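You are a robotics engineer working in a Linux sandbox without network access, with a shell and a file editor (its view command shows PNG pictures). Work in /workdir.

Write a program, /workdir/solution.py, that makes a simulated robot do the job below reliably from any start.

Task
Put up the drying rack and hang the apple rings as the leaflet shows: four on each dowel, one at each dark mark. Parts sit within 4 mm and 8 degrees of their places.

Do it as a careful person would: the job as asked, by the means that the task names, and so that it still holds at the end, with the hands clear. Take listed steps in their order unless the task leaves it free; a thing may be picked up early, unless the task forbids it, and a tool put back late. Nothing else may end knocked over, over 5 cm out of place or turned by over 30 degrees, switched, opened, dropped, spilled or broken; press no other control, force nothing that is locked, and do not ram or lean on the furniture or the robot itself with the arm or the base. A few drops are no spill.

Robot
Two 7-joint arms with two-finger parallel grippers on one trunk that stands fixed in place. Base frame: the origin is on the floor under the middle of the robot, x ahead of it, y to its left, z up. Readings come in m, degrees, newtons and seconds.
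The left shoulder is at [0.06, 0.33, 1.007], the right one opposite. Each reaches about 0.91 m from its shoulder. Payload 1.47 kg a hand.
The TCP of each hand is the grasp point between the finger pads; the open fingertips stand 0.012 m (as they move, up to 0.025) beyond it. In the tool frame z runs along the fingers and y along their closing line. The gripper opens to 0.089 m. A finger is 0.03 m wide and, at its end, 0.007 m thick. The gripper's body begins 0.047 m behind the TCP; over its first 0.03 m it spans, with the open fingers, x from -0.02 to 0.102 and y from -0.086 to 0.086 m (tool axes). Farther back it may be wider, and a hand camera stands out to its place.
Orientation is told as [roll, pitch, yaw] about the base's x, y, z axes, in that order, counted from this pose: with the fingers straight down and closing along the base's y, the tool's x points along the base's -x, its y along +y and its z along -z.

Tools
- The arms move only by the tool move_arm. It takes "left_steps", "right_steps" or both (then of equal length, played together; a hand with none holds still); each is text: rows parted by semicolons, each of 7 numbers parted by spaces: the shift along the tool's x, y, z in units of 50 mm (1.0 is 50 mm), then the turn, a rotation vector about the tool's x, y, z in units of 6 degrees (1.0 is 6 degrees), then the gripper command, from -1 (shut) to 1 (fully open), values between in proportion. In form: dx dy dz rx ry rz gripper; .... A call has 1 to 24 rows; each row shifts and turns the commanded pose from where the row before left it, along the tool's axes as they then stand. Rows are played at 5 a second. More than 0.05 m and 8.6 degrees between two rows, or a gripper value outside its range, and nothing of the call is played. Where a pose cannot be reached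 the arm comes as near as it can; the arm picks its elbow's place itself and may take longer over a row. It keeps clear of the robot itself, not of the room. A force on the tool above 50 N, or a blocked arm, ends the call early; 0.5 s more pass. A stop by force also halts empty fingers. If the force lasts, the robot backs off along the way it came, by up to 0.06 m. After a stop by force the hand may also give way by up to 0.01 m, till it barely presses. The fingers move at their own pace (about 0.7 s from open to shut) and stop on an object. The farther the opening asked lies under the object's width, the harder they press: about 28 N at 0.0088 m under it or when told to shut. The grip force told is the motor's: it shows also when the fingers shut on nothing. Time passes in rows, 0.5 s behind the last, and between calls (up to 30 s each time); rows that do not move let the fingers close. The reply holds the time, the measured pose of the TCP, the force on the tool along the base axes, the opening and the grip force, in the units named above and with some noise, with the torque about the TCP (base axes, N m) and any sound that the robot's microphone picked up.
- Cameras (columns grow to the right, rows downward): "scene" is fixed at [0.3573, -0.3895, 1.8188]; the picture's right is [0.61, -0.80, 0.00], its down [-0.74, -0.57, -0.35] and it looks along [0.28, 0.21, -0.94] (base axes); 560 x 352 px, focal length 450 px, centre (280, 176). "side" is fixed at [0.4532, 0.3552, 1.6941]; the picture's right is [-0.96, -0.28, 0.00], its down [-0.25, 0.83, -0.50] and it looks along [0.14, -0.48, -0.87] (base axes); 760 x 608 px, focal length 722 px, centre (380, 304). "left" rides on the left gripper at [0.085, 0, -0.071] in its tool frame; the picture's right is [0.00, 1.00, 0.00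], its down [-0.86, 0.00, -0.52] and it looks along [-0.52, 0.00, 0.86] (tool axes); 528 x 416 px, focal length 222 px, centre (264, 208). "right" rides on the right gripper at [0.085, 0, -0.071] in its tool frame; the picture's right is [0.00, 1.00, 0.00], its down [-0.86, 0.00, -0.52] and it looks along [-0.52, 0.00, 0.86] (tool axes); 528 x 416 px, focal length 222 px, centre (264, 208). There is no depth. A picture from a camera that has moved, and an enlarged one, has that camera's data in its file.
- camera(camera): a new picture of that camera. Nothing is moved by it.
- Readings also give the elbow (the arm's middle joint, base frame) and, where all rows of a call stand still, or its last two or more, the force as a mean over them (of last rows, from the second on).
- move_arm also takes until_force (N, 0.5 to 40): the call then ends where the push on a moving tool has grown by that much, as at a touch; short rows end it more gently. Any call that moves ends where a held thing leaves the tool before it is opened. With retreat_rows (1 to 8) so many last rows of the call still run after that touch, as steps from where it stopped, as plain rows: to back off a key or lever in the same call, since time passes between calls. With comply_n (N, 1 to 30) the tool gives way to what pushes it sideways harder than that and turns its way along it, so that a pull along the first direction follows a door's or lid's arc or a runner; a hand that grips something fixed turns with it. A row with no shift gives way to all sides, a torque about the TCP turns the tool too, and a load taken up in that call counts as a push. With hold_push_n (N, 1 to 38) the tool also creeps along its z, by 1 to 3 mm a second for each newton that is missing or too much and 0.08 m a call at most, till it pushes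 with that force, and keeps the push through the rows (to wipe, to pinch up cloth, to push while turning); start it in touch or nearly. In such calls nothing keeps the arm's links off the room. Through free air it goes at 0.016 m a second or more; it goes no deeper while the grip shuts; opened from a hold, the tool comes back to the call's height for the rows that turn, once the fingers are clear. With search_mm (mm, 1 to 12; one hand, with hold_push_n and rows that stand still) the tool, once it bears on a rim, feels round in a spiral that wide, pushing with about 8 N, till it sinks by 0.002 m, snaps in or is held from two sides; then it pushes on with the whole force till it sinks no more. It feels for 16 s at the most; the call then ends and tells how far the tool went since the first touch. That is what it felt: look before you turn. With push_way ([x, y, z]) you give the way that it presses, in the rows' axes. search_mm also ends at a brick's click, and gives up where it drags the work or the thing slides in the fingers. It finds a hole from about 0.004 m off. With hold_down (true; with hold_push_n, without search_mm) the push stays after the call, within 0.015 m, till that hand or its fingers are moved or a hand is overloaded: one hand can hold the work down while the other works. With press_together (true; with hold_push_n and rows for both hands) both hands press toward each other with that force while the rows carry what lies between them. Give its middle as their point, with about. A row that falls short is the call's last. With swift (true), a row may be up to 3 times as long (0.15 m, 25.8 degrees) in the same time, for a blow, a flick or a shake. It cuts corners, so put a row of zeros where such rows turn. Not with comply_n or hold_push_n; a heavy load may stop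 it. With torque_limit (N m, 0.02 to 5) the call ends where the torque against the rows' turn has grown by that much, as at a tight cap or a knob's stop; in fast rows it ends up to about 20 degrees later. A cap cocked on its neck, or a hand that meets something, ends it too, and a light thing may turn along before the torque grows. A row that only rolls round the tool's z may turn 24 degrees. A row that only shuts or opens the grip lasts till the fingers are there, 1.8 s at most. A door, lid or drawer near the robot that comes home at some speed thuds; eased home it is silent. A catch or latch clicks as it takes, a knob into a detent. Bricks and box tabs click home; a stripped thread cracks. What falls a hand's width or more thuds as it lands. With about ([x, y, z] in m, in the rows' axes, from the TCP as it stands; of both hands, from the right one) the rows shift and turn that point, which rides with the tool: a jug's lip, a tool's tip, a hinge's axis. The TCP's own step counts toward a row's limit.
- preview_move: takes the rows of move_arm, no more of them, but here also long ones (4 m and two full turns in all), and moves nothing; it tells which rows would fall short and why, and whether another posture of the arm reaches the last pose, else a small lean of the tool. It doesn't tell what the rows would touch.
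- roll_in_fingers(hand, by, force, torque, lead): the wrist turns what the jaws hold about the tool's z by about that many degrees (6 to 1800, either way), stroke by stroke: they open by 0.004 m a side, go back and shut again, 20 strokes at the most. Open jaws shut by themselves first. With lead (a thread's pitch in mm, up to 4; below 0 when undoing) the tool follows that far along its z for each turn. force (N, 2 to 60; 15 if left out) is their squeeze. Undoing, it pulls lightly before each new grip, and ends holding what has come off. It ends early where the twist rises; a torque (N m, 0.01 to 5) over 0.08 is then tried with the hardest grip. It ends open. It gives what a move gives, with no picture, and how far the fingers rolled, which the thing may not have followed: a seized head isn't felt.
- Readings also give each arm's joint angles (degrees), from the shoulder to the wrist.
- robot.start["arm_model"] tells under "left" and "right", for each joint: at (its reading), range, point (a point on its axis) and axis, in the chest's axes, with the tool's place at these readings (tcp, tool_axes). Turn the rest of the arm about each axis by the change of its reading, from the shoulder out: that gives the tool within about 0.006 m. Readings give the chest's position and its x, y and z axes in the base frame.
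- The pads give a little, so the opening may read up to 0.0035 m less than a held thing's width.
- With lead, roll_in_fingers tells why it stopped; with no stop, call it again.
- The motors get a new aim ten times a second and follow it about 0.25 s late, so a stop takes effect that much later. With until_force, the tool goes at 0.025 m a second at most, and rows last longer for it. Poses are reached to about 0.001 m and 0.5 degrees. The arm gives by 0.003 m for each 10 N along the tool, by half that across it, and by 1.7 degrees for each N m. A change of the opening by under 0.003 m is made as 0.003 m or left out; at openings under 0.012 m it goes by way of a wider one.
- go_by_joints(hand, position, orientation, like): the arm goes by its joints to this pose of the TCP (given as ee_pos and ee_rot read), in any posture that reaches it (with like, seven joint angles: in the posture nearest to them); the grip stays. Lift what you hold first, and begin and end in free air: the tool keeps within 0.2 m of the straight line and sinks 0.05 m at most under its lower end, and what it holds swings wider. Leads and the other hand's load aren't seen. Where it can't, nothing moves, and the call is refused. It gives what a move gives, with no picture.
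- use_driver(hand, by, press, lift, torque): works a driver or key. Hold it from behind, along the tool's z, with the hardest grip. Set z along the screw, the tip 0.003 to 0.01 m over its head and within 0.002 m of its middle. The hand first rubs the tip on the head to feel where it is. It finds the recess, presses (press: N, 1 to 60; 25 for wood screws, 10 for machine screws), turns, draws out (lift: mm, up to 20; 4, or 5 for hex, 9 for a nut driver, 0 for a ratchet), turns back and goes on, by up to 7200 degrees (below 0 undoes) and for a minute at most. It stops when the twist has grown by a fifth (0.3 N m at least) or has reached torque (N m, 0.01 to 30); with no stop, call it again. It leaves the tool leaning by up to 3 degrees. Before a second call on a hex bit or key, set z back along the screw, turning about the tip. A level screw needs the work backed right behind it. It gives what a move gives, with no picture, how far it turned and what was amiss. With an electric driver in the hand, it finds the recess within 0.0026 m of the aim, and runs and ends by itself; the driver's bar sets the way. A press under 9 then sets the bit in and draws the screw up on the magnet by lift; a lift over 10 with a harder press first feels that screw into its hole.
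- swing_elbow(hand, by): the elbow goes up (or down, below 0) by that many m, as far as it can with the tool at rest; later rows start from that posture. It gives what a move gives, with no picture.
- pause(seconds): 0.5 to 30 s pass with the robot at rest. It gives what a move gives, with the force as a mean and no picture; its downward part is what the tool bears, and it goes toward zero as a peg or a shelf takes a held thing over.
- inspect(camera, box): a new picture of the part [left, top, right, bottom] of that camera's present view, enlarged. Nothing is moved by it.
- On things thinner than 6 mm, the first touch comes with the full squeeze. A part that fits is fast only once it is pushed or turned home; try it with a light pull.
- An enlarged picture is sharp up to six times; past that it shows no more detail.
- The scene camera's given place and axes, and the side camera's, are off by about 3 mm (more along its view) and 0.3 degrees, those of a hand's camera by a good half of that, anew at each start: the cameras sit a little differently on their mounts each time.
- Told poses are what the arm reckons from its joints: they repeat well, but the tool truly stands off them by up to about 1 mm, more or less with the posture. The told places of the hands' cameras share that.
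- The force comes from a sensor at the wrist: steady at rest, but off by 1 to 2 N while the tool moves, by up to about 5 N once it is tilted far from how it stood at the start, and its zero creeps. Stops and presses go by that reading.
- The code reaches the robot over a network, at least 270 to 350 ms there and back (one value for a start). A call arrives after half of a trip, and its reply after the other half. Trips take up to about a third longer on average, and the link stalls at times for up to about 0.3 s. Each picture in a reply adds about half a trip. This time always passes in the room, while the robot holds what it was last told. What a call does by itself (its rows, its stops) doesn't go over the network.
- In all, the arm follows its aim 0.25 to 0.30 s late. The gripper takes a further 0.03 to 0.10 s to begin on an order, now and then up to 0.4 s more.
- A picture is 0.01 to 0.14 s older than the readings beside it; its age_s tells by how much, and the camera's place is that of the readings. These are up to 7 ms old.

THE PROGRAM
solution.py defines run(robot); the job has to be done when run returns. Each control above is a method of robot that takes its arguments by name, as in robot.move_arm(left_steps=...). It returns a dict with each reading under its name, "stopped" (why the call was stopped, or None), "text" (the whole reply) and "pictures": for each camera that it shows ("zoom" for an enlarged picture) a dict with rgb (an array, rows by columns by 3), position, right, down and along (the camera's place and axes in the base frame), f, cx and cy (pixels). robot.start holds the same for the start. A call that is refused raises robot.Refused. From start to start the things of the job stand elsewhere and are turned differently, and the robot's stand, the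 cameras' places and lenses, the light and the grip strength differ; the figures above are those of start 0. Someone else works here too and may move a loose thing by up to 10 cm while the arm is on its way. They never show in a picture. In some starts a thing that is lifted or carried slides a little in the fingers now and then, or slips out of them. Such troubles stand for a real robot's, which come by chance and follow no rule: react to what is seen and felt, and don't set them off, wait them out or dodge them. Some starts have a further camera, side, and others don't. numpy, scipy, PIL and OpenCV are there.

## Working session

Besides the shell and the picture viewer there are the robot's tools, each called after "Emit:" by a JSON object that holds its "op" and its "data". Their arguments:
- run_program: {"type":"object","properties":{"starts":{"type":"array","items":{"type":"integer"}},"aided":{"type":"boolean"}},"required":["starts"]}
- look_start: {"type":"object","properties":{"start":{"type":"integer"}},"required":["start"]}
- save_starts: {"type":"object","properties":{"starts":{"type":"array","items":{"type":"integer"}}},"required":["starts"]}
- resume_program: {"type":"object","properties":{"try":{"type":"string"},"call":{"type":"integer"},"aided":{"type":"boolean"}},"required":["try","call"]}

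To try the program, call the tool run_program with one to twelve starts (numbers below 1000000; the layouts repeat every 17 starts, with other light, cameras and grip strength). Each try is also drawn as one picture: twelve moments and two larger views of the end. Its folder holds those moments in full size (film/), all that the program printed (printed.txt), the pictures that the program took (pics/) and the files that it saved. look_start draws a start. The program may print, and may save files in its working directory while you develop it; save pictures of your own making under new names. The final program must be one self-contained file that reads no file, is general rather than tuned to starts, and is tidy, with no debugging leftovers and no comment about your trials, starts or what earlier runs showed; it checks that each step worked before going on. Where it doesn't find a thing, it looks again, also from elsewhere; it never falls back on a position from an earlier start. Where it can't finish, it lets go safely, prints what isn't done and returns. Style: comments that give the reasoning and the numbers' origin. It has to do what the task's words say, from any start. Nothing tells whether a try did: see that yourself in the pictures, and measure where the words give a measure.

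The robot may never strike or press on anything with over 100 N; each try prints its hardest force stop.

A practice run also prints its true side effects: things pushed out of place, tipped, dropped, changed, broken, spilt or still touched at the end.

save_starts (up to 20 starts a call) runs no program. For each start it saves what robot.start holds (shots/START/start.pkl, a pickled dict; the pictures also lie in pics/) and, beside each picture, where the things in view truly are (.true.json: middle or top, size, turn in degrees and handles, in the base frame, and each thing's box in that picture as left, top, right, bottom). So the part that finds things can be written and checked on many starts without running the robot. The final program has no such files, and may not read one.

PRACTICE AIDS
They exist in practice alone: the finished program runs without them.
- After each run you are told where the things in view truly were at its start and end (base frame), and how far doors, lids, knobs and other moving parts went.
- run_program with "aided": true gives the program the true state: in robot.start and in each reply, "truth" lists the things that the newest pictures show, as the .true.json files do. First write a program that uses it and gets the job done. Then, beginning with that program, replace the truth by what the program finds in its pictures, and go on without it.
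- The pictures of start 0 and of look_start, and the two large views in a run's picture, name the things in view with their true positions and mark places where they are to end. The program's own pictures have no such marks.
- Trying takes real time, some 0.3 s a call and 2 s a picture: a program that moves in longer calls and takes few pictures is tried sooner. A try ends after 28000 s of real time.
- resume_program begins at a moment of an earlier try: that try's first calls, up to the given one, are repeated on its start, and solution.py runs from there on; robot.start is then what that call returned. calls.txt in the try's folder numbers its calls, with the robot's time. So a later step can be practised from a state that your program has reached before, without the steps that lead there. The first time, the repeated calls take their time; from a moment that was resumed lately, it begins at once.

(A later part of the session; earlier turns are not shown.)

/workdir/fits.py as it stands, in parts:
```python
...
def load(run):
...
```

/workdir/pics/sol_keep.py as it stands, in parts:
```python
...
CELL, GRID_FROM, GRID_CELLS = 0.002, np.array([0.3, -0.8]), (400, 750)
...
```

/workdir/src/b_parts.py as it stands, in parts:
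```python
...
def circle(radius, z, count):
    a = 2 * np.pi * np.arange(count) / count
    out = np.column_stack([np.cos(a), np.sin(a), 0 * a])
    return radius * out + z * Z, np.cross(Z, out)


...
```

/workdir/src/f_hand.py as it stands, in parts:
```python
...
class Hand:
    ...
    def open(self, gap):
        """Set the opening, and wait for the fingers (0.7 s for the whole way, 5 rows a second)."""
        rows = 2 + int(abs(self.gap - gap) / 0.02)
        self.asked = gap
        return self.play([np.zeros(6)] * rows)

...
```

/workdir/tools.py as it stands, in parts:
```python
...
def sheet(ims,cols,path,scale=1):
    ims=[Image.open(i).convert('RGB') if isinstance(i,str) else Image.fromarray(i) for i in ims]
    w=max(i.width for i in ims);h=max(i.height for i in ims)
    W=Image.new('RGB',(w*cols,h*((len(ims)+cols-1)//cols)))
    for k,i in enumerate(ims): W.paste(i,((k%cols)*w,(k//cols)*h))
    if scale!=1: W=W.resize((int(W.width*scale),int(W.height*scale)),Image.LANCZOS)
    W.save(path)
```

```bash
cd /workdir; sed -n 341,700p src/g_job.py
```

```text
        R = frame(np.sin(np.radians(self.LEAN)) * inward - np.cos(np.radians(self.LEAN)) * out, inward)
        corner = dowel_pose.p + (deep - DOWEL_HALF) * inward - sunk * out
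        return placing([0.015, 0, fingertip(2 * DOWEL_R)], R, corner)

    def over_bed(self, holder, row, height):
        """A dowel's place over its forks, still 16 mm toward the holder, whose pads cover that much too much of it."""
        return self.world.base.bed(row) * Pose([0, holder.side * (self.GRIP_DEEP - self.GRIP_SHORT), height])

    def holding_at(self, holder, grip, place, roll=ROLL):
        """The pose of a hand that holds a dowel so and has it at a place, rolled toward the robot."""
        along = pointing(grip.R[:, 1], X)
        inward = pointing(place.R[:, 1], -holder.side * Y)
        return placing(grip.p, frame(inward, up_and_near(inward, roll)) @ frame(along, -Z).T, place.p)

    def hanging(self, dowel, toward_left):
        along = pointing(dowel.pose.R[:, 1], Y)
        return Pose(dowel.pose.p + toward_left * along - HANG * Z, frame(along, Z))

    def take_dowel(self, holder, row):
        def grips(dowel):
            for roll, sunk in itertools.product((0, 10, 20, 30), (0.002, 0.0005)):
                grip = self.end_grip(dowel.pose, holder.side, self.GRIP_DEEP, roll, sunk)
                # The farther one first, so that none is carried over the other.
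                yield Option(abs(roll - 10) / 10 + (sunk < 0.002) * 2 - 300 * dowel.pose.p[0], from_above(grip), dowel,
                             lambda grip=grip: self.dowel_way(holder, grip.inverse() * dowel.pose, row))
        if holder.other.load:
            return self.set_down(holder.other)
        if not self.pick(holder, self.world.loose(Dowel), grips):
            raise Trouble('no dowel can be taken')
        stops = self.dowel_way(holder, holder.load[holder.held], row)
        for i, stop in enumerate(stops[:-1]):
            if not holder.go(stop, then=stops[i + 1:], pace=0.02) and i == 2:
                raise Trouble('the dowel cannot be brought to its forks')

    def dowel_way(self, holder, grip, row):
        """Low to the rack, up in front of the near posts, over them to its own, and down."""
        before = self.over_bed(holder, -1, 0) * Pose(-0.03 * X)
        return [*(self.holding_at(holder, grip, before.shifted(h * Z), 20) for h in (-0.03, 0.025)),
                *(self.holding_at(holder, grip, self.over_bed(holder, row, h)) for h in (self.RAISED, 0))]

    def present(self, holder, row, pictures=()):
        """See how the dowel sits in the fingers, and hold it level over its forks."""
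        dowel = holder.held
        swung = [dowel.pose.turned(turn(holder.pose.R[:, 1], a), holder.pose.p) for a in (-4, -2, 2, 4)]
        if not holder.measure_grip([holder.look_at(dowel), *pictures], [0.003, 0.003, 0.003, 1.5, 0, 1.5], 0.006, swung):
            raise Trouble('the dowel sits badly in the fingers')
        station = self.holding_at(holder, holder.load[dowel], self.over_bed(holder, row, self.RAISED))
        ends = [[0, s * DOWEL_HALF, 0] for s in SIDES]
        if norm(dowel.pose.at(ends) - (station * holder.load[dowel]).at(ends)).max() > 0.0015:
            holder.travel(station, pace=0.008)

    def lay(self, holder, row):
        world, viewer, dowel = self.world, holder.other, holder.held

        def tool(height):
            return self.holding_at(holder, holder.load[dowel], self.over_bed(holder, row, height))
        self.overlook(viewer)
        picture = viewer.look_at(world.base, dowel)
        self.find_base_again([picture])
        self.present(holder, row, [picture])
        holder.move(tool(0.013), pace=0.008)
        holder.settle(tool(0.013))
        holder.move(tool(0.0005), pace=0.002, guard=3)
        if not world.dowel_in(row):
            holder.move(tool(self.RAISED), pace=0.008)
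            raise Trouble('the dowel does not go into the forks')
        holder.release(dowel.opening)
        holder.move(holder.pose.shifted(0.04 * holder.side * world.base.pose.R[:, 1]), pace=0.015)

    def shift_of(self, row):
        return self.world.base.bed(row).local(self.world.dowel_in(row).pose.p)[1]

    def grip_in_forks(self, hand, row, deep):
        """Come in from the side and take a dowel's end where it stands out of its post."""
        dowel = self.world.dowel_in(row)
        # 1 mm high, so that the closing fingers lift the dowel rather than press on the post.
        grip = self.end_grip(dowel.pose, hand.side, deep, self.ROLL, 0.004).shifted(0.001 * Z)
        aside = grip.shifted((deep + 0.014) * hand.side * self.world.base.pose.R[:, 1])
        hand.open(dowel.opening)
        hand.travel(aside, then=[grip])
        hand.settle(aside)
        if not hand.move(grip, pace=0.004, guard=3) and hand.pose.gap_to(grip)[0] > 0.003:
            raise Trouble('the hand met something on its way to the dowel')
        hand.settle(grip)
        if not hand.grasp(dowel):
            raise Trouble('the fingers missed the dowel')
        for ring in self.world.rings_on(dowel):
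            hand.carry(ring)
        return grip

    def shift_dowel(self, holder, row, goal):
        """Carry a dowel along in its forks by its very end. Slid instead, it would drag the loose posts askew."""
        along, shift = self.world.base.pose.R[:, 1], self.shift_of(row)
        hand = holder if min(holder.side * shift, holder.side * goal) > -0.004 else holder.other
        grip = self.grip_in_forks(hand, row, self.GRIP_SHORT + min(0, hand.side * shift, hand.side * goal * (hand is holder)))
        there = grip.shifted(((goal if hand is holder else 0) - shift) * along)
        hand.move(grip.shifted(0.002 * Z), there.shifted(0.002 * Z), pace=0.004)
        hand.settle(there.shifted(0.002 * Z))
        hand.move(there.shifted(-0.0005 * Z), pace=0.002, guard=3)
        hand.release(Dowel.opening)
        hand.move(hand.pose.shifted(0.03 * hand.side * along), pace=0.015)

    def lift_dowel(self, holder, row):
        """Take a dowel out of its forks again, to thread the rings that it lacks."""
        if holder.other.load:
            return self.set_down(holder.other)
        self.inspect_row(holder.other, row)
        goal = holder.side * (self.GRIP_DEEP - self.GRIP_SHORT)
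        if abs(self.shift_of(row) - goal) > 0.002:
            return self.shift_dowel(holder, row, goal)
        self.grip_in_forks(holder, row, self.GRIP_DEEP)
        holder.move(holder.pose.shifted(self.RAISED * Z), pace=0.006)

    # -- rings

    def ring_grip(self, ring, up, heading, tilt, sunk):
        """Across the ring, with the pads' lowest corner `sunk` under its middle plane; at a steep
        tilt that corner is just past its centre."""
        axes = frame(up, X + 0.01 * Y) @ turn(Z, heading)
        corner = ring.pose.p + axes @ [0.0015 - 0.014 * max(0, 1 - tilt / 45), 0, -sunk]
        return placing([-0.015, 0, fingertip(ring.width)], axes @ leaning(0, tilt), corner)

    def take_ring(self, hand, row, mark):
        """False if a ring first had to be put where it can be taken."""
        world = self.world

        def farness(ring):
            return 100 * norm(ring.pose.p - self.turning_place(hand))

        def onward(ring, grip):
            held = grip.inverse() * ring.pose
            stops = self.threading(hand, ring, held, row, mark)
            return stops and [self.ring_level(hand, held), *stops]

        def grips(ring):
            """The steep tilt lets the dowel pass the camera later on."""
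            for heading, tilt, sunk in itertools.product(range(-75, 76, 15), (57, 52, 46), (0.003, 0.001)):
                grip = self.ring_grip(ring, pointing(ring.pose.R[:, 2], Z), heading, tilt, sunk)
                cost = farness(ring) + abs(heading + 15 * hand.side) / 20 + (57 - tilt) / 3 + 4 * (sunk < 0.003)
                yield Option(cost, from_above(grip), ring, lambda grip=grip: onward(ring, grip))

        def any_grips(ring):
            for face, heading, tilt in itertools.product((1, -1), range(-180, 180, 15), (0, 20, 35, 50)):
                grip = self.ring_grip(ring, face * ring.pose.R[:, 2], heading, tilt, 0.003)
                if grip.R[2, 2] < -0.5:
                    yield Option(farness(ring) - 2 * grip.R[0, 0], from_above(grip), ring)
        if not self.pick(hand, [r for r in world.loose(Ring) if self.is_for(r, hand.side)], grips):
            self.fetch(hand, Ring, any_grips)
            return False
        held = hand.load[hand.held]
        hand.go(self.ring_level(hand, held), then=self.threading(hand, hand.held, held, row, mark) or (), pace=0.025)
        return True

    def turning_place(self, hand):
        """Where a ring is turned upright: beside the rack, low, and far from the table's edge."""
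        return self.world.base.pose.at([0, hand.side * 0.21, 0.045])

    def ring_level(self, hand, held):
        heading = heading_of(self.world.base.pose.R[:, 0]) - 15 * hand.side
        R = turn(Z, heading) @ frame(pointing(held.R[:, 2], X), Z).T
        return placing(held.p, R, self.turning_place(hand) - 0.018 * Z)

    def threading(self, hand, ring, held, row, mark):
        """The stops by which a ring, held so, is slid over the free tip to a mark (counted toward
        that tip), or None."""
        dowel = hand.other.held
        out = pointing(dowel.pose.R[:, 1], hand.side * Y)
        axis = pointing(held.R[:, 2], X)
        options = []
        for roll, skew in itertools.product((0, 15, 30, 45), (0, 4, 8, 12)):
            # Tipping the ring a little takes the camera off the dowel's line; it swings back by its weight.
            R = turn(unit(np.cross(out, Z)), skew) @ frame(out, up_and_near(out, roll)) @ frame(axis, -Z).T
            # The top of the hole is where it will hang.
            at_mark = placing(held.p, R, dowel.pose.p + (mark + HOLE_R * np.sin(np.radians(skew))) * out)
            options.append(Option(abs(roll - 15) / 15 + skew / 2, [
                placing(held.p, R, self.turning_place(hand)), at_mark.shifted((DOWEL_HALF + 0.025 - mark) * out),
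                at_mark, at_mark.shifted(-(HANG - 0.003) * Z), at_mark * Pose(-0.07 * Z)], ring))
        choice = hand.choose(options, ring.opening, load={})
        return choice and choice.stops

    def thread(self, hand, row, mark):
        holder, ring = hand.other, hand.held

        def plan():
            stops = self.threading(hand, ring, hand.load[ring], row, mark)
            if not stops:
                raise Trouble('the ring cannot be brought to the dowel')
            return stops
        if not self.threading(hand, ring, hand.load[ring], row, mark):
            self.present(holder, row)
        stops = plan()
        if hand.pose.gap_to(stops[1])[1] > 30:
            hand.go(stops[0], then=stops[1:], pace=0.025)
        hand.travel(stops[1], then=stops[2:], pace=0.02)
        if not hand.measure_grip([hand.look_at(ring)], [0.002, 0.002, 0.00015, 5, 5, 0]):
            raise Trouble('the ring sits badly in the fingers')
        self.present(holder, row)
        _, before_tip, at_mark, lowered, away = plan()
        hand.settle(before_tip, 0.001)
        hand.move(at_mark, pace=0.018)
        hand.settle(at_mark, 0.0007)
        hand.move(lowered, pace=0.004)
        hand.release(ring.opening)
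        ring.pose = self.hanging(holder.held, hand.side * mark)
        holder.carry(ring)
        hand.move(away, pace=0.02)
        self.look_at_hung_ring(hand, row, ring)

    def look_at_hung_ring(self, hand, row, ring):
        holder = hand.other
        picture = hand.look_at(ring, holder.held)
        seen = self.world.measure(ring, [picture], [0.001, 0.001, 0.003, 4, 2, 0])
        if not seen:
            holder.unload(ring)
            self.world.forget(ring)
            raise Trouble('the ring does not hang where it should')
        axial = pointing(holder.held.pose.R[:, 1], Y) @ (ring.pose.p - holder.held.pose.p)
        ring.pose = Pose(self.hanging(holder.held, axial).p, ring.pose.R)
        holder.carry(ring)
        self.present(holder, row, [picture])

    def move_hung_ring(self, hand, dowel, ring, place):
        """Nip a hung ring's top between its faces, which squares it, and carry it along to a place."""
        along = pointing(dowel.pose.R[:, 1], Y)
        under = dowel.pose.at(dowel.pose.local(ring.pose.p)[1] * Y)
        shift = along * ((place - under) @ along)

        def grips():
            for tilt in (30, 40, 20, 50):
                # The fingertips stay 6 mm from the dowel.
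                grip = placing([0, 0, fingertip(2 * RING_HALF) + DOWEL_R + 0.006], leaning(heading_of(along) - 90, tilt), under)
                yield Option(abs(tilt - 30) / 10, [grip * Pose(-0.05 * Z), grip, grip.shifted(shift)], ring)
        hand.other.make_way()
        choice = hand.choose(grips(), 0.026)
        if not choice:
            raise Trouble('a hung ring cannot be reached')
        above, grip, goal = choice.stops
        hand.open(0.026)
        hand.travel(above, then=[grip, goal])
        hand.settle(above, 0.001)
        if not hand.move(grip, guard=3):
            raise Trouble('the hand met something on its way to the hung ring')
        hand.other.unload(ring)
        if not hand.grasp(ring, 2 * RING_HALF):
            raise Trouble('the fingers missed the hung ring')
        hand.move(grip.shifted(0.002 * Z), goal.shifted(0.002 * Z), pace=0.004)
        hand.settle(goal.shifted(0.0005 * Z))
        hand.release(0.02)
        ring.pose = Pose(under + shift - HANG * Z, frame(along, Z))
        hand.move(hand.pose * Pose(-0.05 * Z), pace=0.015)

    # -- truing and checking

    def overlook(self, hand):
        """Bring a hand's camera over the rack."""
        base = self.world.base.pose
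        if abs(base.local(hand.other.pose.p)[1]) < 0.1:
            hand.other.make_way()
        for near, aside in ((0, 0.02), (0.03, 0.05), (0.06, 0.1)):
            R = leaning(heading_of(base.R[:, 0]), hand.DOWNWARD + 8)
            goal = placing(hand.mount.p, R, base.at([-0.02 - near, hand.side * aside, 0.31]))
            if hand.pose.gap_to(goal)[0] < 0.005 or (hand.postures(goal) and hand.go(goal)):
                return
        raise Trouble('the rack cannot be looked at')

    def inspect_row(self, viewer, row):
        world, dowel = self.world, self.world.dowel_in(row)
        rings = world.rings_on(dowel)
        self.overlook(viewer)
        pictures = [viewer.look_at(world.base, dowel)]
        self.find_base_again(pictures)
        bed = world.base.bed(row)
        dowel.pose = bed * Pose(bed.local(dowel.pose.p)[1] * Y)
        if not world.measure(dowel, pictures, [0.001, 0.004, 0.0003, 0, 0, 0.5], 0.006):
            world.forget(dowel)
            raise Trouble('the dowel is not in the forks')
        for ring in rings:
            ring.pose = self.hanging(dowel, dowel.pose.local(ring.pose.p)[1])
            askew = [ring.pose.turned(turn(Z, a), ring.pose.p) for a in (-20, -10, 10, 20)]
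            if not world.measure(ring, pictures, [0.0003, 0.001, 0.004, 8, 1, 0], 0.006, starts=askew):
                world.forget(ring)
                raise Trouble('a ring is not where it was hung')

    def rings_off(self, row, share):
        """The rings that are off by more than a share of the 4 mm and 8 degrees allowed, with their places."""
        bed, found = self.world.base.bed(row), []
        for ring, mark in zip(self.world.rings_on(self.world.dowel_in(row), -row), MARKS):
            place = bed.at([0, -row * mark + self.shift_of(row) / 2, -HANG])     # between the mark and where it should be
            turned = angle_between(pointing(ring.pose.R[:, 2], Y), bed.R[:, 1])
            if norm(ring.pose.p - place) > share * 0.004 or turned > share * 8:
                found.append((ring, place))
        return found

    def true_row(self, holder, row):
        """Centre the dowel, and set right each ring that is off by half of what is allowed."""
        for _ in range(4):
            self.inspect_row(holder.other, row)
            if abs(self.shift_of(row)) > 0.0015:
                self.shift_dowel(holder, row, 0)
            elif self.rings_off(row, 0.5):
                for ring, place in self.rings_off(row, 0.5):
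                    self.move_hung_ring(self.hand_on((place - self.world.middle)[1]), self.world.dowel_in(row), ring, place)
            else:
                break
        self.trued.add(row)

    def look_over_rack(self):
        """The last check, with the hands off the work."""
        world = self.world
        self.faults = self.missing_in_rack()
        self.left.make_way()
        for row in ROWS:
            self.inspect_row(self.right, row)
            if abs(self.shift_of(row)) > 0.003 or self.rings_off(row, 0.8):
                self.trued.discard(row)
                self.faults.append('a dowel or ring is not quite in its place')
        if world.missing() not in ([], [Mat]):
            raise Trouble('a part is missing')


def run(robot):
    Job(robot).do()
```

```bash
cd /workdir; cat src/z_dev.py; cat mock.py; cat mock2.py; cat mockall.sh; cat s2.py; cat sv.py
```

```text
# ---- development instrumentation
import pickle as _pk, time as _time
_T={'truth':[], 'n':0, 'job':None, 'log':[]}
def _say(*a):
    j=_T['job'];print('%5.0f'%(j.left.readings['time'] if j else 0),*a)
def _mm(v): return '['+' '.join('%.1f'%x for x in np.atleast_1d(v)*1000)+']'
def _dg(v): return '['+' '.join('%.1f'%x for x in np.atleast_1d(v))+']'
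_KIND={'Base':'rack base','Post':'forked','Dowel':'wooden dowel','Ring':'apple ring'}
_note=Hand.note
def _n(self,reply):
    if 'truth' in reply and reply.get('pictures'): _T['truth']=reply['truth']
    for l in reply.get('text','').split('\n'):
        if any(k in l for k in ('short by','leant','thud','sound','heard','blocked','left the tool','keeps clear','itself')): _say('!',self.name,l[:200])
    return _note(self,reply)
Hand.note=_n
_pic=Hand.picture
def _p(self,raw,reply):
    p=_pic(self,raw,reply);p.raw=raw;p.hand=self.name;p.truth=reply.get('truth');return p
Hand.picture=_p
def _strip(p): return dict(hand=p.hand,eye=p.eye,told=np.array(p.raw['position']),axes=p.axes,f=p.f,cx=p.raw['cx'],cy=p.raw['cy'],hands=[(b.pose.p,b.pose.R,b.half,b.disc) for b in p.hands])
_measure=World.measure
def _m(self,part,pictures,play,reach=0.004,needed=0.6,starts=()):
    before=part.pose
    others=[p.block() for p in self.parts() if p is not part]
    pose,support,count=best_fit(part,pictures,play,reach,others,[part.pose,*starts])
    ok=_measure(self,part,pictures,play,reach,needed,starts)
    kind=type(part).__name__;tr=[t for p in pictures for t in (p.truth or []) if _KIND[kind] in t['name']]
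    t=min(tr,key=lambda t:norm(t['centre']-pose.p)) if tr else None
    import sys;who=sys._getframe(1);who=(who.f_back if who.f_code.co_name=='measure_load' else who).f_code.co_name
    ax=2 if kind in('Ring','Post') else 1
    _say('  m%d'%_T['n'],who,kind,'ok' if ok else 'FAIL','%.2f'%support,count,'moved',_mm(pose.p-before.p),'%.1f'%before.gap_to(pose)[1],*(('err',_mm(pose.p-t['centre']),'true',t['yaw'],t['tilt'],'axis',_dg(np.degrees(np.arcsin(np.clip(pose.R[:,ax],-1,1))))) if t else ()))
    _T['log'].append(dict(n=_T['n'],who=who,kind=kind,before=(before.p,before.R),after=(pose.p,pose.R),play=play,reach=reach,support=support,truth=t,others=[(b.pose.p,b.pose.R,b.half,b.disc) for b in others],pics=[_strip(p) for p in pictures]))
    _T['n']+=1
    if not ok: _T['failed']=(part,t)
    return ok
World.measure=_m
def _trace(cls,name):
    f=getattr(cls,name)
    def g(self,*a,**k):
        _say('>',name,*[getattr(x,'name',x if isinstance(x,(int,float)) else type(x).__name__) for x in a])
        return f(self,*a,**k)
    setattr(cls,name,g)
for _f in ('take_post','insert','take_dowel','take_ring','thread','lay','centre','survey','recover','true_ring','stand_up','fetch_dowel'):
    if hasattr(Job,_f): _trace(Job,_f)
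_sw=Hand.go_high
def _s(self,goal,then):
    r=_sw(self,goal,then)
    if not r: _say('  swing failed',self.name,_mm(goal.p),_dg(self.joints))
    return r
Hand.go_high=_s
_sw2=Hand.swing
def _s2(self,pose,joints,splits=2):
    r=_sw2(self,pose,joints,splits)
    if not r or splits<2 or np.abs(self.joints-joints).max()>8: _say('  hop',self.name,r,_dg(joints.round()),_dg((self.joints-joints).round()))
    return r
Hand.swing=_s2
_grasp=Hand.grasp
def _g(self,*a):
    r=_grasp(self,*a);_say('  grasp',r,self.gap,self.read('grasp_force'),'J',_dg(self.joints));return r
Hand.grasp=_g
_mv=Hand.move
def _mv2(self,*stops,pace=0.04,guard=None):
    f0=np.array(self.read('ft_force'));p0=self.pose
    r=_mv(self,*stops,pace=pace,guard=guard)
    if guard: _say('  guarded',r,'went',_mm(self.pose.p-p0.p),'left',_mm(stops[-1].p-self.pose.p),'dF',_dg(np.array(self.read('ft_force'))-f0),'T',_dg(100*np.array(self.read('torque'))),*(() if r else ('J',_dg(self.joints.round()))))
    return r
Hand.move=_mv2
_cal=Hand.calibrate
def _c(self):
    r=_cal(self);_say('  calibrate',self.name,r,_mm(self.mount.p));return r
Hand.calibrate=_c
def _truth_survey(self):
    T={}
    for hand in self.hands:
        for x,y in ((0.6,0.32),(0.5,0.26),(0.54,0.08)):
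            hand.travel(Pose([x,hand.side*y-0.07,1.03],leaning(0,35)))
            pic=hand.look()
            for t in pic.truth: T[t['name'],tuple(t['centre'])if 'centre' in t else 0]=t
        hand.go_home()
    load_truth(self.world,T.values())
def load_truth(w,T):
    for t in T:
        if 'centre' not in t or t.get('yaw') is None: continue
        P=Pose(t['centre'],turn(Z,t['yaw']+90));n=t['name']
        if 'rack base' in n: w.base=Base(P)
        elif 'forked' in n: w.posts.append(Post(P.shifted(.0005*Z)))
        elif 'wooden dowel' in n: w.dowels.append(Dowel(P))
        elif 'apple' in n: w.rings.append(Ring(Pose(P.p+.0005*Z)));w.rings[-1].tilt=t['tilt']
        elif 'rest' in n: w.clutter.append(Block(P,[.036,.081,.0095]))
        elif 'blue board' in n: w.mats.append(Block(P,[.0875,.0875,.003]))
    w.mats=[Block(Pose([r.pose.p[0],r.pose.p[1],.753]),[.04,.04,.003]) for r in w.rings if r.pose.p[2]>.76]
    w.rings=[r for r in w.rings if r.pose.p[2]>.7]
    g=np.stack(np.meshgrid(*[np.arange(n) for n in GRID_CELLS],indexing='ij'),-1)*CELL+GRID_FROM;b=w.base.pose.p
    free=(g[...,1]>b[1]-0.52)&~((g[...,0]>b[0]+.123)&(np.abs(g[...,1]-b[1])<.165))&(g[...,0]<1.04)
    w.tall=cv2.distanceTransform(free.astype(np.uint8),cv2.DIST_L2,5)*CELL
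if not hasattr(Job,'survey'): Job.survey=_truth_survey
def _skip(self,trouble):
    # statistics only: leave the lost part out and go on
    import traceback
    _say('TROUBLE',trouble,*[f.name for f in traceback.extract_tb(trouble.__traceback__) if len(f.name)>3][2:5])
    w=self.world
    if 'not where it was' in str(trouble):
        part,t=_T['failed'];T={}
        for h in self.hands:
            if not h.load:
                for x,y in((.5,.26),(.6,.15)):
                    h.travel(Pose([x,h.side*y-0.07,1.03],leaning(0,35)))
                    for t in h.look().truth: T[t['name'],tuple(t.get('centre',[0]))]=t
        T=[t for t in T.values() if _KIND[type(part).__name__] in t['name'] and all(norm(p.pose.p-t['centre'])>.006 for p in w.parts() if p is not part)]
        t=min(T,key=lambda t:norm(part.pose.p-t['centre']));_say('TROUBLE moved',type(part).__name__,_mm(t['centre']-part.pose.p),t['yaw'],t['tilt'])
        part.pose=Pose(t['centre'],turn(Z,t['yaw']+90));return
    if not isinstance(trouble,Slipped):
        for h in self.hands: h.look()
        raise trouble
    h=trouble.hand;part=h.held;_say('  lost',type(part).__name__,'at',_mm(part.pose.p),'gap',h.gap)
    lost=list(h.load);h.load={};h.open(.058)
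    for l in(w.posts,w.rings,w.dowels):
        for p in lost:
            if p in l: l.remove(p)
    h.move(h.pose.shifted(.08*Z));T={}
    for x,y in((.5,.26),(.6,.15)):
        h.travel(Pose([x,h.side*y-0.07,1.03],leaning(0,35)))
        for t in h.look().truth: T[t['name'],tuple(t.get('centre',[0]))]=t
    for t in T.values():
        if _KIND[type(part).__name__] in t['name']: _say('   now',t['name'],_mm(t['centre']),t['yaw'],t['tilt'])
    if isinstance(part,Post):
        k=next((row,side) for side,row in itertools.product((1,-1),repeat=2) if (row,side) not in self.seated);self.seated[k]=part
    elif isinstance(part,Ring):
        for row,d in self.dowel_of.items():
            if d in h.other.load and part not in self.hung[d]: self.hung[d].append(self.hung[d][0] if self.hung[d] else part);_T['lost']=1
    else: self.trued.add(1 if 1 not in self.trued else -1)
if not hasattr(Job,'recover'): Job.recover=_skip
_re=Job.ring_errors
def _re2(self,row):
    r=[] if _T.get('lost') else list(_re(self,row));_say('  errors',row,_mm(self.shift_of(row)),_mm([x[2] for x in r]),_dg([x[3] for x in r]));return r
Job.ring_errors=_re2
def _report(robot,job):
    T=[t for c in ('scene','left','right') for t in robot.camera(camera=c).get('truth',[]) if 'centre' in t]
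    T=list({(t['name'],tuple(t['centre'])):t for t in T}.values())
    b=[t for t in T if 'rack base' in t['name']]
    if not b: return
    B=Pose(b[0]['centre'],turn(Z,b[0]['yaw']+90))
    for k in ('forked','wooden','apple'):
        print('END',k,*['%s y%d t%d'%(_mm(B.local(np.array(t['centre']))).replace('.0',''),(t['yaw']-b[0]['yaw']+45)%90-45,t['tilt']) for t in sorted(T,key=lambda t:(round(B.local(np.array(t['centre']))[0],1),t['centre'][1])) if k in t['name']])
_init=Job.__init__
def _i(self,robot):
    _init(self,robot);_T['job']=self
Job.__init__=_i
_run=run
def run(robot):
    import io,contextlib,traceback
    buf=io.StringIO()
    with contextlib.redirect_stdout(buf):
        try: _run(robot)
        except Exception: print('EXC',traceback.format_exc()[-700:])
        _say('finished')
        if 'truth' in robot.start: _report(robot,_T['job'])
    open('log.txt','w').write(buf.getvalue());_pk.dump(_T['log'],open('fits.pkl','wb'))
    print('\n'.join(l[:160] for l in buf.getvalue().split('\n') if 'TROUBLE' in l or 'Error' in l or 'Slipped:' in l or 'not done' in l)[-300:])
import sys,pickle,json,glob,time,traceback
exec(''.join(open(f).read() for f in sorted(glob.glob('/workdir/src/[a-z]_*.py'))))
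class Fake:
    class Refused(Exception): pass
    def __init__(s,k):
        s.start=pickle.load(open('shots/%d/start.pkl'%k,'rb'));s.st={k:v for k,v in s.start.items() if k not in('pictures','arm_model')}
        s.arm={n:Arm(s.start,n) for n in('left','right')};s.q={n:np.array(s.start[n+'_joint angles']) for n in s.arm};s.rng={n:[] for n in s.arm};s.calls=0
        s.pose={n:s.arm[n].forward(s.q[n])[0] for n in s.arm}
    def reply(s):
        s.calls+=1;s.st['time']+=.9
        for n in s.arm:
            P=s.pose[n];s.st[n+'_ee_pos']=P.p.tolist();s.st[n+'_ee_rot']=Rotation.from_matrix(P.R@np.diag([-1.,1,-1])).as_euler('xyz',degrees=True).tolist()
            s.st[n+'_joint angles']=s.q[n].tolist();s.st[n+'_elbow']=s.arm[n].forward(s.q[n])[1][3].tolist();s.rng[n].append(s.q[n])
        return dict(s.st,text='',stopped=None)
    def move_arm(s,left_steps=None,right_steps=None,**k):
        for n,t in(('left',left_steps),('right',right_steps)):
            if t:
                rows=[[float(v) for v in r.split()] for r in t.split(';')];assert len(rows)<=24
                for r in rows:
                    assert norm(np.array(r[:3]))<=1 and norm(np.array(r[3:6]))*6<=8.6,r
                    s.pose[n]=s.pose[n]*Pose(np.array(r[:3])*.05,turn_by(np.array(r[3:6])*6));q=s.arm[n].solve(s.pose[n],s.q[n]);s.st['time']+=.2
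                    if q is None: _say('MOCK: out of reach',n,s.pose[n].p,s.q[n].round())
                    else: s.q[n]=q
                s.st[n+'_finger_gap']=max((r[6]+1)*.0444,s.width.get(n,0));s.st[n+'_grasp_force']=5
        return s.reply()
    width={}
    def swing_elbow(s,hand,by):
        A=s.arm[hand];q=s.q[hand]
        for i in range(200):
            t,p,a=A.forward(q);J=np.vstack([np.cross(a,t.p-p).T,a.T]);n=np.linalg.svd(J)[2][-1]
            c=[A.solve(s.pose[hand],q+d*n) for d in(2,-2)];c=[x for x in c if x is not None]
            b=max(c,key=lambda x:A.forward(x)[1][3][2])
            if A.forward(b)[1][3][2]<=p[3][2]+1e-5:break
            q=b
        s.q[hand]=q;_say('swung',q.round());return s.reply()
    def go_by_joints(s,hand,position,orientation,like):
        s.q[hand]=np.array(like);s.pose[hand]=s.arm[hand].forward(s.q[hand])[0];s.st['time']+=3;return s.reply()
def truth_of(k):
    T={}
    for f in glob.glob('shots/%d/pics/*.true.json'%k):
        d=json.load(open(f));d=d if isinstance(d,list) else d.get('things',d)
        for t in d:
            if 'centre' in t: T[t['name'],tuple(t['centre'])]=t
    return list(T.values())
Hand.look=lambda s,p=None:None
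def _rec(s,t): raise t
Job.recover=_rec
Hand.calibrate=lambda s:True
World.in_sight=lambda *a:True
World.measure=lambda s,*a,**k:True
_g0,_r0=Hand.grasp,Hand.release
def g(s,part,width,asked=0.):
    s.robot.width[s.name]=width;return _g0(s,part,width,asked)
def r(s,gap):
    s.robot.width[s.name]=0;return _r0(s,gap)
Hand.grasp,Hand.release=g,r
_lw=Hand.go_low
def lw(s,goal,then,pace):
    z=max(s.pose.p[2],goal.p[2]);n=len(s.robot.rng[s.name]);w=_lw(s,goal,then,pace)
    if s.load: _say('   low_way',type(s.held).__name__,None if not w else 'rise %d'%max(0,1e3*(max(s.arm.forward(q)[0].p[2] for q in s.robot.rng[s.name][n:])-z)))
    return w
Hand.go_low=lw
_ch=Hand.choose
def ch(s,options,gap,ignore=(),load=None,**k):
    o=_ch(s,options,gap,ignore,load,**k)
    if o: 
        a,b=s.room(o[1],gap,ignore,load);_say('   choose cost %.1f room %.1f height %.1f'%(o[0],a.min()*1e3,b.min()*1e3),sys._getframe(1).f_code.co_name)
    else: _say('   choose NONE',sys._getframe(1).f_code.co_name)
    return o
Hand.choose=ch
if __name__=='__main__':
    import io,contextlib
    for k in map(int,sys.argv[1:]):
        Fake.width={};robot=Fake(k);Job.survey=lambda s:(s.world.base or load_truth(s.world,truth_of(k)))
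        buf=io.StringIO();t=time.time();msg='ok'
        with contextlib.redirect_stdout(buf):
            try: _run(robot)
            except Exception: msg=traceback.format_exc()[-600:]
        open('pics/mock%d.txt'%k,'w').write(buf.getvalue())
        print(k,'cpu %.0f sim %.0f calls %d'%(time.time()-t,robot.st['time'],robot.calls),'swingfail',buf.getvalue().count('swing failed'),'rise',sorted(int(l.split()[-1]) for l in buf.getvalue().split('\n') if 'rise' in l and not l.endswith(' 0')),'hops',buf.getvalue().count(' hop '),'noway',sum('low_way' in l and 'None' in l for l in buf.getvalue().split('\n')),'MOCK',buf.getvalue().count('MOCK'),'elb',[int(max(abs(robot.arm[n].forward(q)[1][3][1]) for q in robot.rng[n][4:])*1000) for n in robot.arm],msg)
exec(open('mock.py').read().split("if __name__=='__main__':")[0])
_ir=Job.inspect_row
def ir(s,v,row):
    _ir(s,v,row)
    if abs(s.shift_of(row))<.0015 and not hasattr(s,'j%d'%(row+1)):
        setattr(s,'j%d'%(row+1),1)
        for r in s.hung[s.dowel_of[row]]: r.pose=r.pose.shifted(.003*Y)
Job.inspect_row=ir
exec("if 1:"+open('mock.py').read().split("if __name__=='__main__':")[1])
#!/bin/bash
cd /workdir; (python ${M:-mock.py} 0 1 2 3 4 5 6 7 8 > pics/m_a.txt 2>&1 & python ${M:-mock.py} 9 10 11 12 13 14 15 16 > pics/m_b.txt 2>&1; wait); cat pics/m_a.txt pics/m_b.txt | cut -c1-200 | grep -v "^  " | grep .
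from sv import *
NAME={Base:'rack base',Mat:'blue',Post:'forked',Dowel:'wooden dowel',Ring:'apple'}
E={}
for k in map(int,sys.argv[1:]):
    P,T=survey(k);w=World();t0=time.time();w.take_stock(P[:2],[Base]);b0=w.base and w.base.pose.p;w.take_stock(P);bad=[]
    for p in w.things:
        kind=type(p);q=p.pose;t=min([t for t in T if NAME[kind] in t['name']],key=lambda t:norm(t['centre']-q.p));m=90 if kind==Mat else 180
        dy=(heading_of(q.R[:,0])-t['yaw']-90+m/2)%m-m/2 if kind!=Ring else np.degrees(np.arccos(min(1,abs(q.R[2,2]))))-t['tilt']
        e=np.r_[1e3*(q.p-t['centre']),dy];E.setdefault(kind.__name__,[]).append(e)
        if kind==Post:
            f=[fit(Post(g),P,p.play,.005,w.others(p))[1] for g in p.twins()];E.setdefault('margin',[]).append([f[0],f[0]-f[1]])
        if norm(e[:3])>3.5 or abs(dy)>(6 if kind==Post else 3): bad.append((kind.__name__,e.round(1).tolist(),t['tilt']))
    print(k,'%.0fs'%(time.time()-t0),'base first',b0 is not None,'missing',[x.__name__ for x in w.missing()],len(w.rest),bad)
    np.save('pics/tall%d.npy'%k,w.tall);pickle.dump(dict(things=[(type(p).__name__,p.pose.p,p.pose.R) for p in w.things],rest=[(b.pose.p,b.pose.R,b.half) for b in w.rest],tall=w.tall,table=w.table),open('pics/world%d.pkl'%k,'wb'))
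for n,e in E.items(): print(n,'mean',np.mean(e,0),'sd',np.std(e,0),'max',np.abs(e).max(0),'min',np.min(e,0))
from dev import *
def survey(k):
    d=pickle.load(open(glob.glob('/workdir/runs/02[34]_start%d/survey.pkl'%k)[0],'rb'))
    P=[Picture(p['raw'],Pose(*p['cam']),[Block(Pose(a,R),h,c) for a,R,h,c in p['hands']]) for p in d['pics']]
    return P,d['truth']
```

```bash
cd /workdir
cat dev.py; cat fits.py; cat lg.sh; cat st.py; cat tools.py | head -50
```

```text
import json,glob,pickle,sys,time
from PIL import Image
exec(''.join(open(f).read() for f in sorted(glob.glob('/workdir/src/[a-e]_*.py'))))
from tools import sheet
def raw(p):
    d=json.load(open(p.replace('.png','.json')));d['rgb']=np.array(Image.open(p).convert('RGB'));return d
def toolpose(d):
    s,c=np.array([.52,.86])/np.hypot(.52,.86);al,dn=np.array(d['along']),np.array(d['down'])
    R=frame(c*al-s*dn,-s*al-c*dn);return Pose(np.array(d['position'])-R@[.085,0,-.071],R)
def draw(pic,items,others=(),k=1):
    im=np.clip(pic.rgb,0,255).astype(np.uint8)
    if k!=1: im=cv2.resize(im,None,fx=k,fy=k,interpolation=cv2.INTER_CUBIC)
    for part,pose,col in items:
        P,N=pic.outline(part,pose,others)
        for u in (pic.pixel(P)+.5)*k-.5: cv2.circle(im,tuple(int(v) for v in u*16),16,col,-1,cv2.LINE_AA,4)
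    return im
np.set_printoptions(precision=2,suppress=True,linewidth=160)
from dev import *
import os
def load(run):
    L=pickle.load(open('runs/%s/fits.pkl'%run,'rb'));J={}
    for f in glob.glob('runs/%s/pics/*.json'%run):
        if f.endswith('true.json'): continue
        d=json.load(open(f));J[f]=d
    for e in L:
        for p in e['pics']:
            c=[f for f,d in J.items() if abs(d['f']-p['f'])<.06 and norm(np.array(d['position'])-p['told'])<2e-4 and ('cx' not in p or abs(d['cx']-p['cx'])+abs(d['cy']-p['cy'])<.2)]
            p['file']=sorted(c)[0].replace('.json','.png') if c else None
    return L
def pictures(e):
    out=[]
    for p in e['pics']:
        r=raw(p['file']);out.append(Picture(r,Pose(p['eye'],p['axes'].T),[Block(Pose(a,R),h,d) for a,R,h,d in p['hands']]))
    return out
def part(e): return globals()[e['kind']](Pose(*e['before']))
def others(e): return [Block(Pose(a,R),h,d) for a,R,h,d in e['others']]
def show(e,pose=None):
    P=part(e);return [draw(p,[(P,P.pose,(0,0,255)),(P,pose or Pose(*e['after']),(255,0,0))],others(e)) for p in pictures(e)]
if __name__=='__main__':
    ims=[];cache={}
    for a in sys.argv[1:]:
        run,ns=a.split(':');L=cache.setdefault(run,load(run))
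        for n in ns.split(','): ims+=show(L[int(n)])
    sheet(ims,min(3,len(ims)),'pics/f.png',1 if len(ims)<3 else .85)
#!/bin/bash
for d in "$@"; do echo == $d; grep -v "^  File\|^    [a-zA-Z_]\|^ *~\|^$\|EXC" runs/$d/log.txt | cut -c1-200; done
import sys,pickle,glob
exec(open('src/a_base.py').read())
for f in sorted(sum([glob.glob('runs/%s*/fits.pkl'%a) for a in sys.argv[1:]],[])):
    L=pickle.load(open(f,'rb'));out=[];D=None;pre=None
    for e in L:
        t=e['truth']
        if e['kind']=='Dowel' and t: D=t
        if e['who']=='thread' and t and D:
            rel=lambda y:(y-D['yaw']+45)%90-45
            if e['play'][3]==5: pre=(rel(t['yaw']),t['tilt']-90)
            else:
                u=turn(Z,D['yaw'])@X;s=(np.array(t['centre'])-D['centre'])@u
                m=min(MARKS,key=lambda m:abs(m-s));a=e['after'][1][:,2]
                out.append('%d,%d>%d(%d) %.0f'%(*pre,rel(t['yaw']),rel(heading_of(a)),1e3*(s-m)))
    print(f.split('/')[1],' | '.join(out))
import json,numpy as np,cv2
from PIL import Image
def loadpic(p):
    d=json.load(open(p.replace('.png','.json')))
    d={k:(np.array(v) if isinstance(v,list) else v) for k,v in d.items()}
    d['rgb']=np.array(Image.open(p).convert('RGB'))
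    return d
def proj(c,P):
    d=np.asarray(P,float)-c['position']
    z=d@c['along']
    return np.stack([c['cx']+c['f']*(d@c['right'])/z,c['cy']+c['f']*(d@c['down'])/z],-1)
def unproj(c,uv,z):
    uv=np.asarray(uv,float)
    r=((uv[...,:1]-c['cx'])/c['f'])*c['right']+((uv[...,1:]-c['cy'])/c['f'])*c['down']+c['along']
    t=(z-c['position'][2])/r[...,2:]
    return c['position']+t*r
def ortho(c,ctr,yaw,w,h,res,z):
    a=np.radians(yaw);ex=np.array([np.cos(a),np.sin(a),0]);ey=np.array([np.sin(a),-np.cos(a),0])
    u=(np.arange(int(w/res))+.5)*res-w/2;v=(np.arange(int(h/res))+.5)*res-h/2
    P=np.array([ctr[0],ctr[1],z])+u[None,:,None]*ex+v[:,None,None]*ey
    uv=proj(c,P).astype(np.float32)-.5
    return cv2.remap(c['rgb'],uv[...,0],uv[...,1],cv2.INTER_CUBIC)
def sheet(ims,cols,path,scale=1):
    ims=[Image.open(i).convert('RGB') if isinstance(i,str) else Image.fromarray(i) for i in ims]
    w=max(i.width for i in ims);h=max(i.height for i in ims)
    W=Image.new('RGB',(w*cols,h*((len(ims)+cols-1)//cols)))
    for k,i in enumerate(ims): W.paste(i,((k%cols)*w,(k//cols)*h))
    if scale!=1: W=W.resize((int(W.width*scale),int(W.height*scale)),Image.LANCZOS)
    W.save(path)
```

```bash
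cd /workdir; sed -i '/self.score = best/d' src/d_find.py; (python s2.py 0 1 2 3 4 5 6 7 8 > pics/s_a.txt 2>&1 & python s2.py 9 10 11 12 13 14 15 16 > pics/s_b.txt 2>&1; wait); cut -c1-220 pics/s_a.txt pics/s_b.txt
```

```text
0 3s base first True missing [] 1 []
1 3s base first True missing [] 1 []
2 3s base first True missing [] 1 []
3 3s base first True missing [] 1 [('Ring', [-1.5, 0.7, 2.2, 3.4], 0), ('Ring', [-1.6, -0.0, 2.2, 3.4], 0)]
4 4s base first True missing [] 1 []
5 4s base first True missing [] 1 []
6 4s base first True missing [] 1 []
7 4s base first True missing [] 1 [('Ring', [-0.9, 0.2, 4.0, 7.0], 0)]
8 4s base first True missing [] 1 []
Base mean [-0.41  0.2   0.    0.23] sd [0.61 0.56 0.   0.31] max [1.4  1.29 0.   0.54] min [-1.4  -0.74  0.   -0.25]
Post mean [-0.67 -0.06 -0.   -0.56] sd [0.62 0.67 0.   2.48] max [1.68 1.37 0.   5.55] min [-1.68 -1.37 -0.   -5.55]
margin mean [0.58 0.09] sd [0.05 0.03] max [0.67 0.14] min [0.47 0.04]
Dowel mean [-0.93  0.16  0.    0.17] sd [0.43 0.68 0.   0.35] max [1.61 1.3  0.   0.71] min [-1.61 -1.02  0.   -0.71]
Ring mean [-0.45  0.21  0.53  0.15] sd [0.92 0.79 0.54 1.03] max [2.49 1.93 3.96 7.  ] min [-2.49 -1.93 -0.37 -1.05]
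Mat mean [-0.61  0.29  0.    0.02] sd [0.9  0.72 0.   0.32] max [2.12 1.72 0.   0.76] min [-2.12 -0.87  0.   -0.76]
9 3s base first True missing [] 1 []
10 3s base first True missing [] 1 []
11 4s base first True missing [] 1 [('Post', [-0.9, -1.0, 0.0, 6.1], 0)]
12 3s base first True missing [] 1 []
13 4s base first True missing [] 1 []
14 4s base first True missing [] 1 [('Post', [0.2, -0.2, 0.0, -7.2], 0)]
15 4s base first True missing [] 1 []
16 4s base first True missing [] 1 []
Base mean [-0.93 -0.39  0.   -0.08] sd [0.58 0.87 0.   0.28] max [1.99 2.13 0.   0.44] min [-1.99 -2.13  0.   -0.44]
Post mean [-0.94 -0.13 -0.   -0.37] sd [0.51 0.62 0.   2.73] max [1.7  1.37 0.   7.23] min [-1.7  -1.37 -0.   -7.23]
margin mean [0.59 0.09] sd [0.04 0.03] max [0.67 0.13] min [0.51 0.02]
Dowel mean [-1.12 -0.29  0.   -0.05] sd [0.6  0.67 0.   0.3 ] max [2.   1.37 0.   0.44] min [-2.   -1.37  0.   -0.44]
Ring mean [-0.91 -0.29  0.42 -0.  ] sd [0.74 0.87 0.24 0.18] max [3.33 2.03 0.94 0.75] min [-3.33 -2.03 -0.94 -0.75]
Mat mean [-0.85 -0.66  0.    0.09] sd [0.55 0.63 0.   0.3 ] max [1.74 2.14 0.   0.62] min [-1.74 -2.14  0.   -0.62]
```

```bash
cd /workdir; cat > tv.py <<'E'
from dev import *
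ims=[]
for k in (0,3,7,11,14,16):
    w=pickle.load(open('pics/world%d.pkl'%k,'rb'));t=w['tall'];im=np.dstack([np.clip(t*1500,0,255),w['table']*120,w['table']*0]).astype(np.uint8)
    im=np.ascontiguousarray(im)
    for n,p,R in w['things']:
        c=np.rint((p[:2]-GRID_FROM)/CELL).astype(int);cv2.circle(im,(int(c[1]),int(c[0])),4,(0,0,255),-1)
    ims.append(np.ascontiguousarray(im[::-1,::-1]))
sheet(ims,2,'pics/f.png',.9)
E
python tv.py
```

```text
(no output)
```

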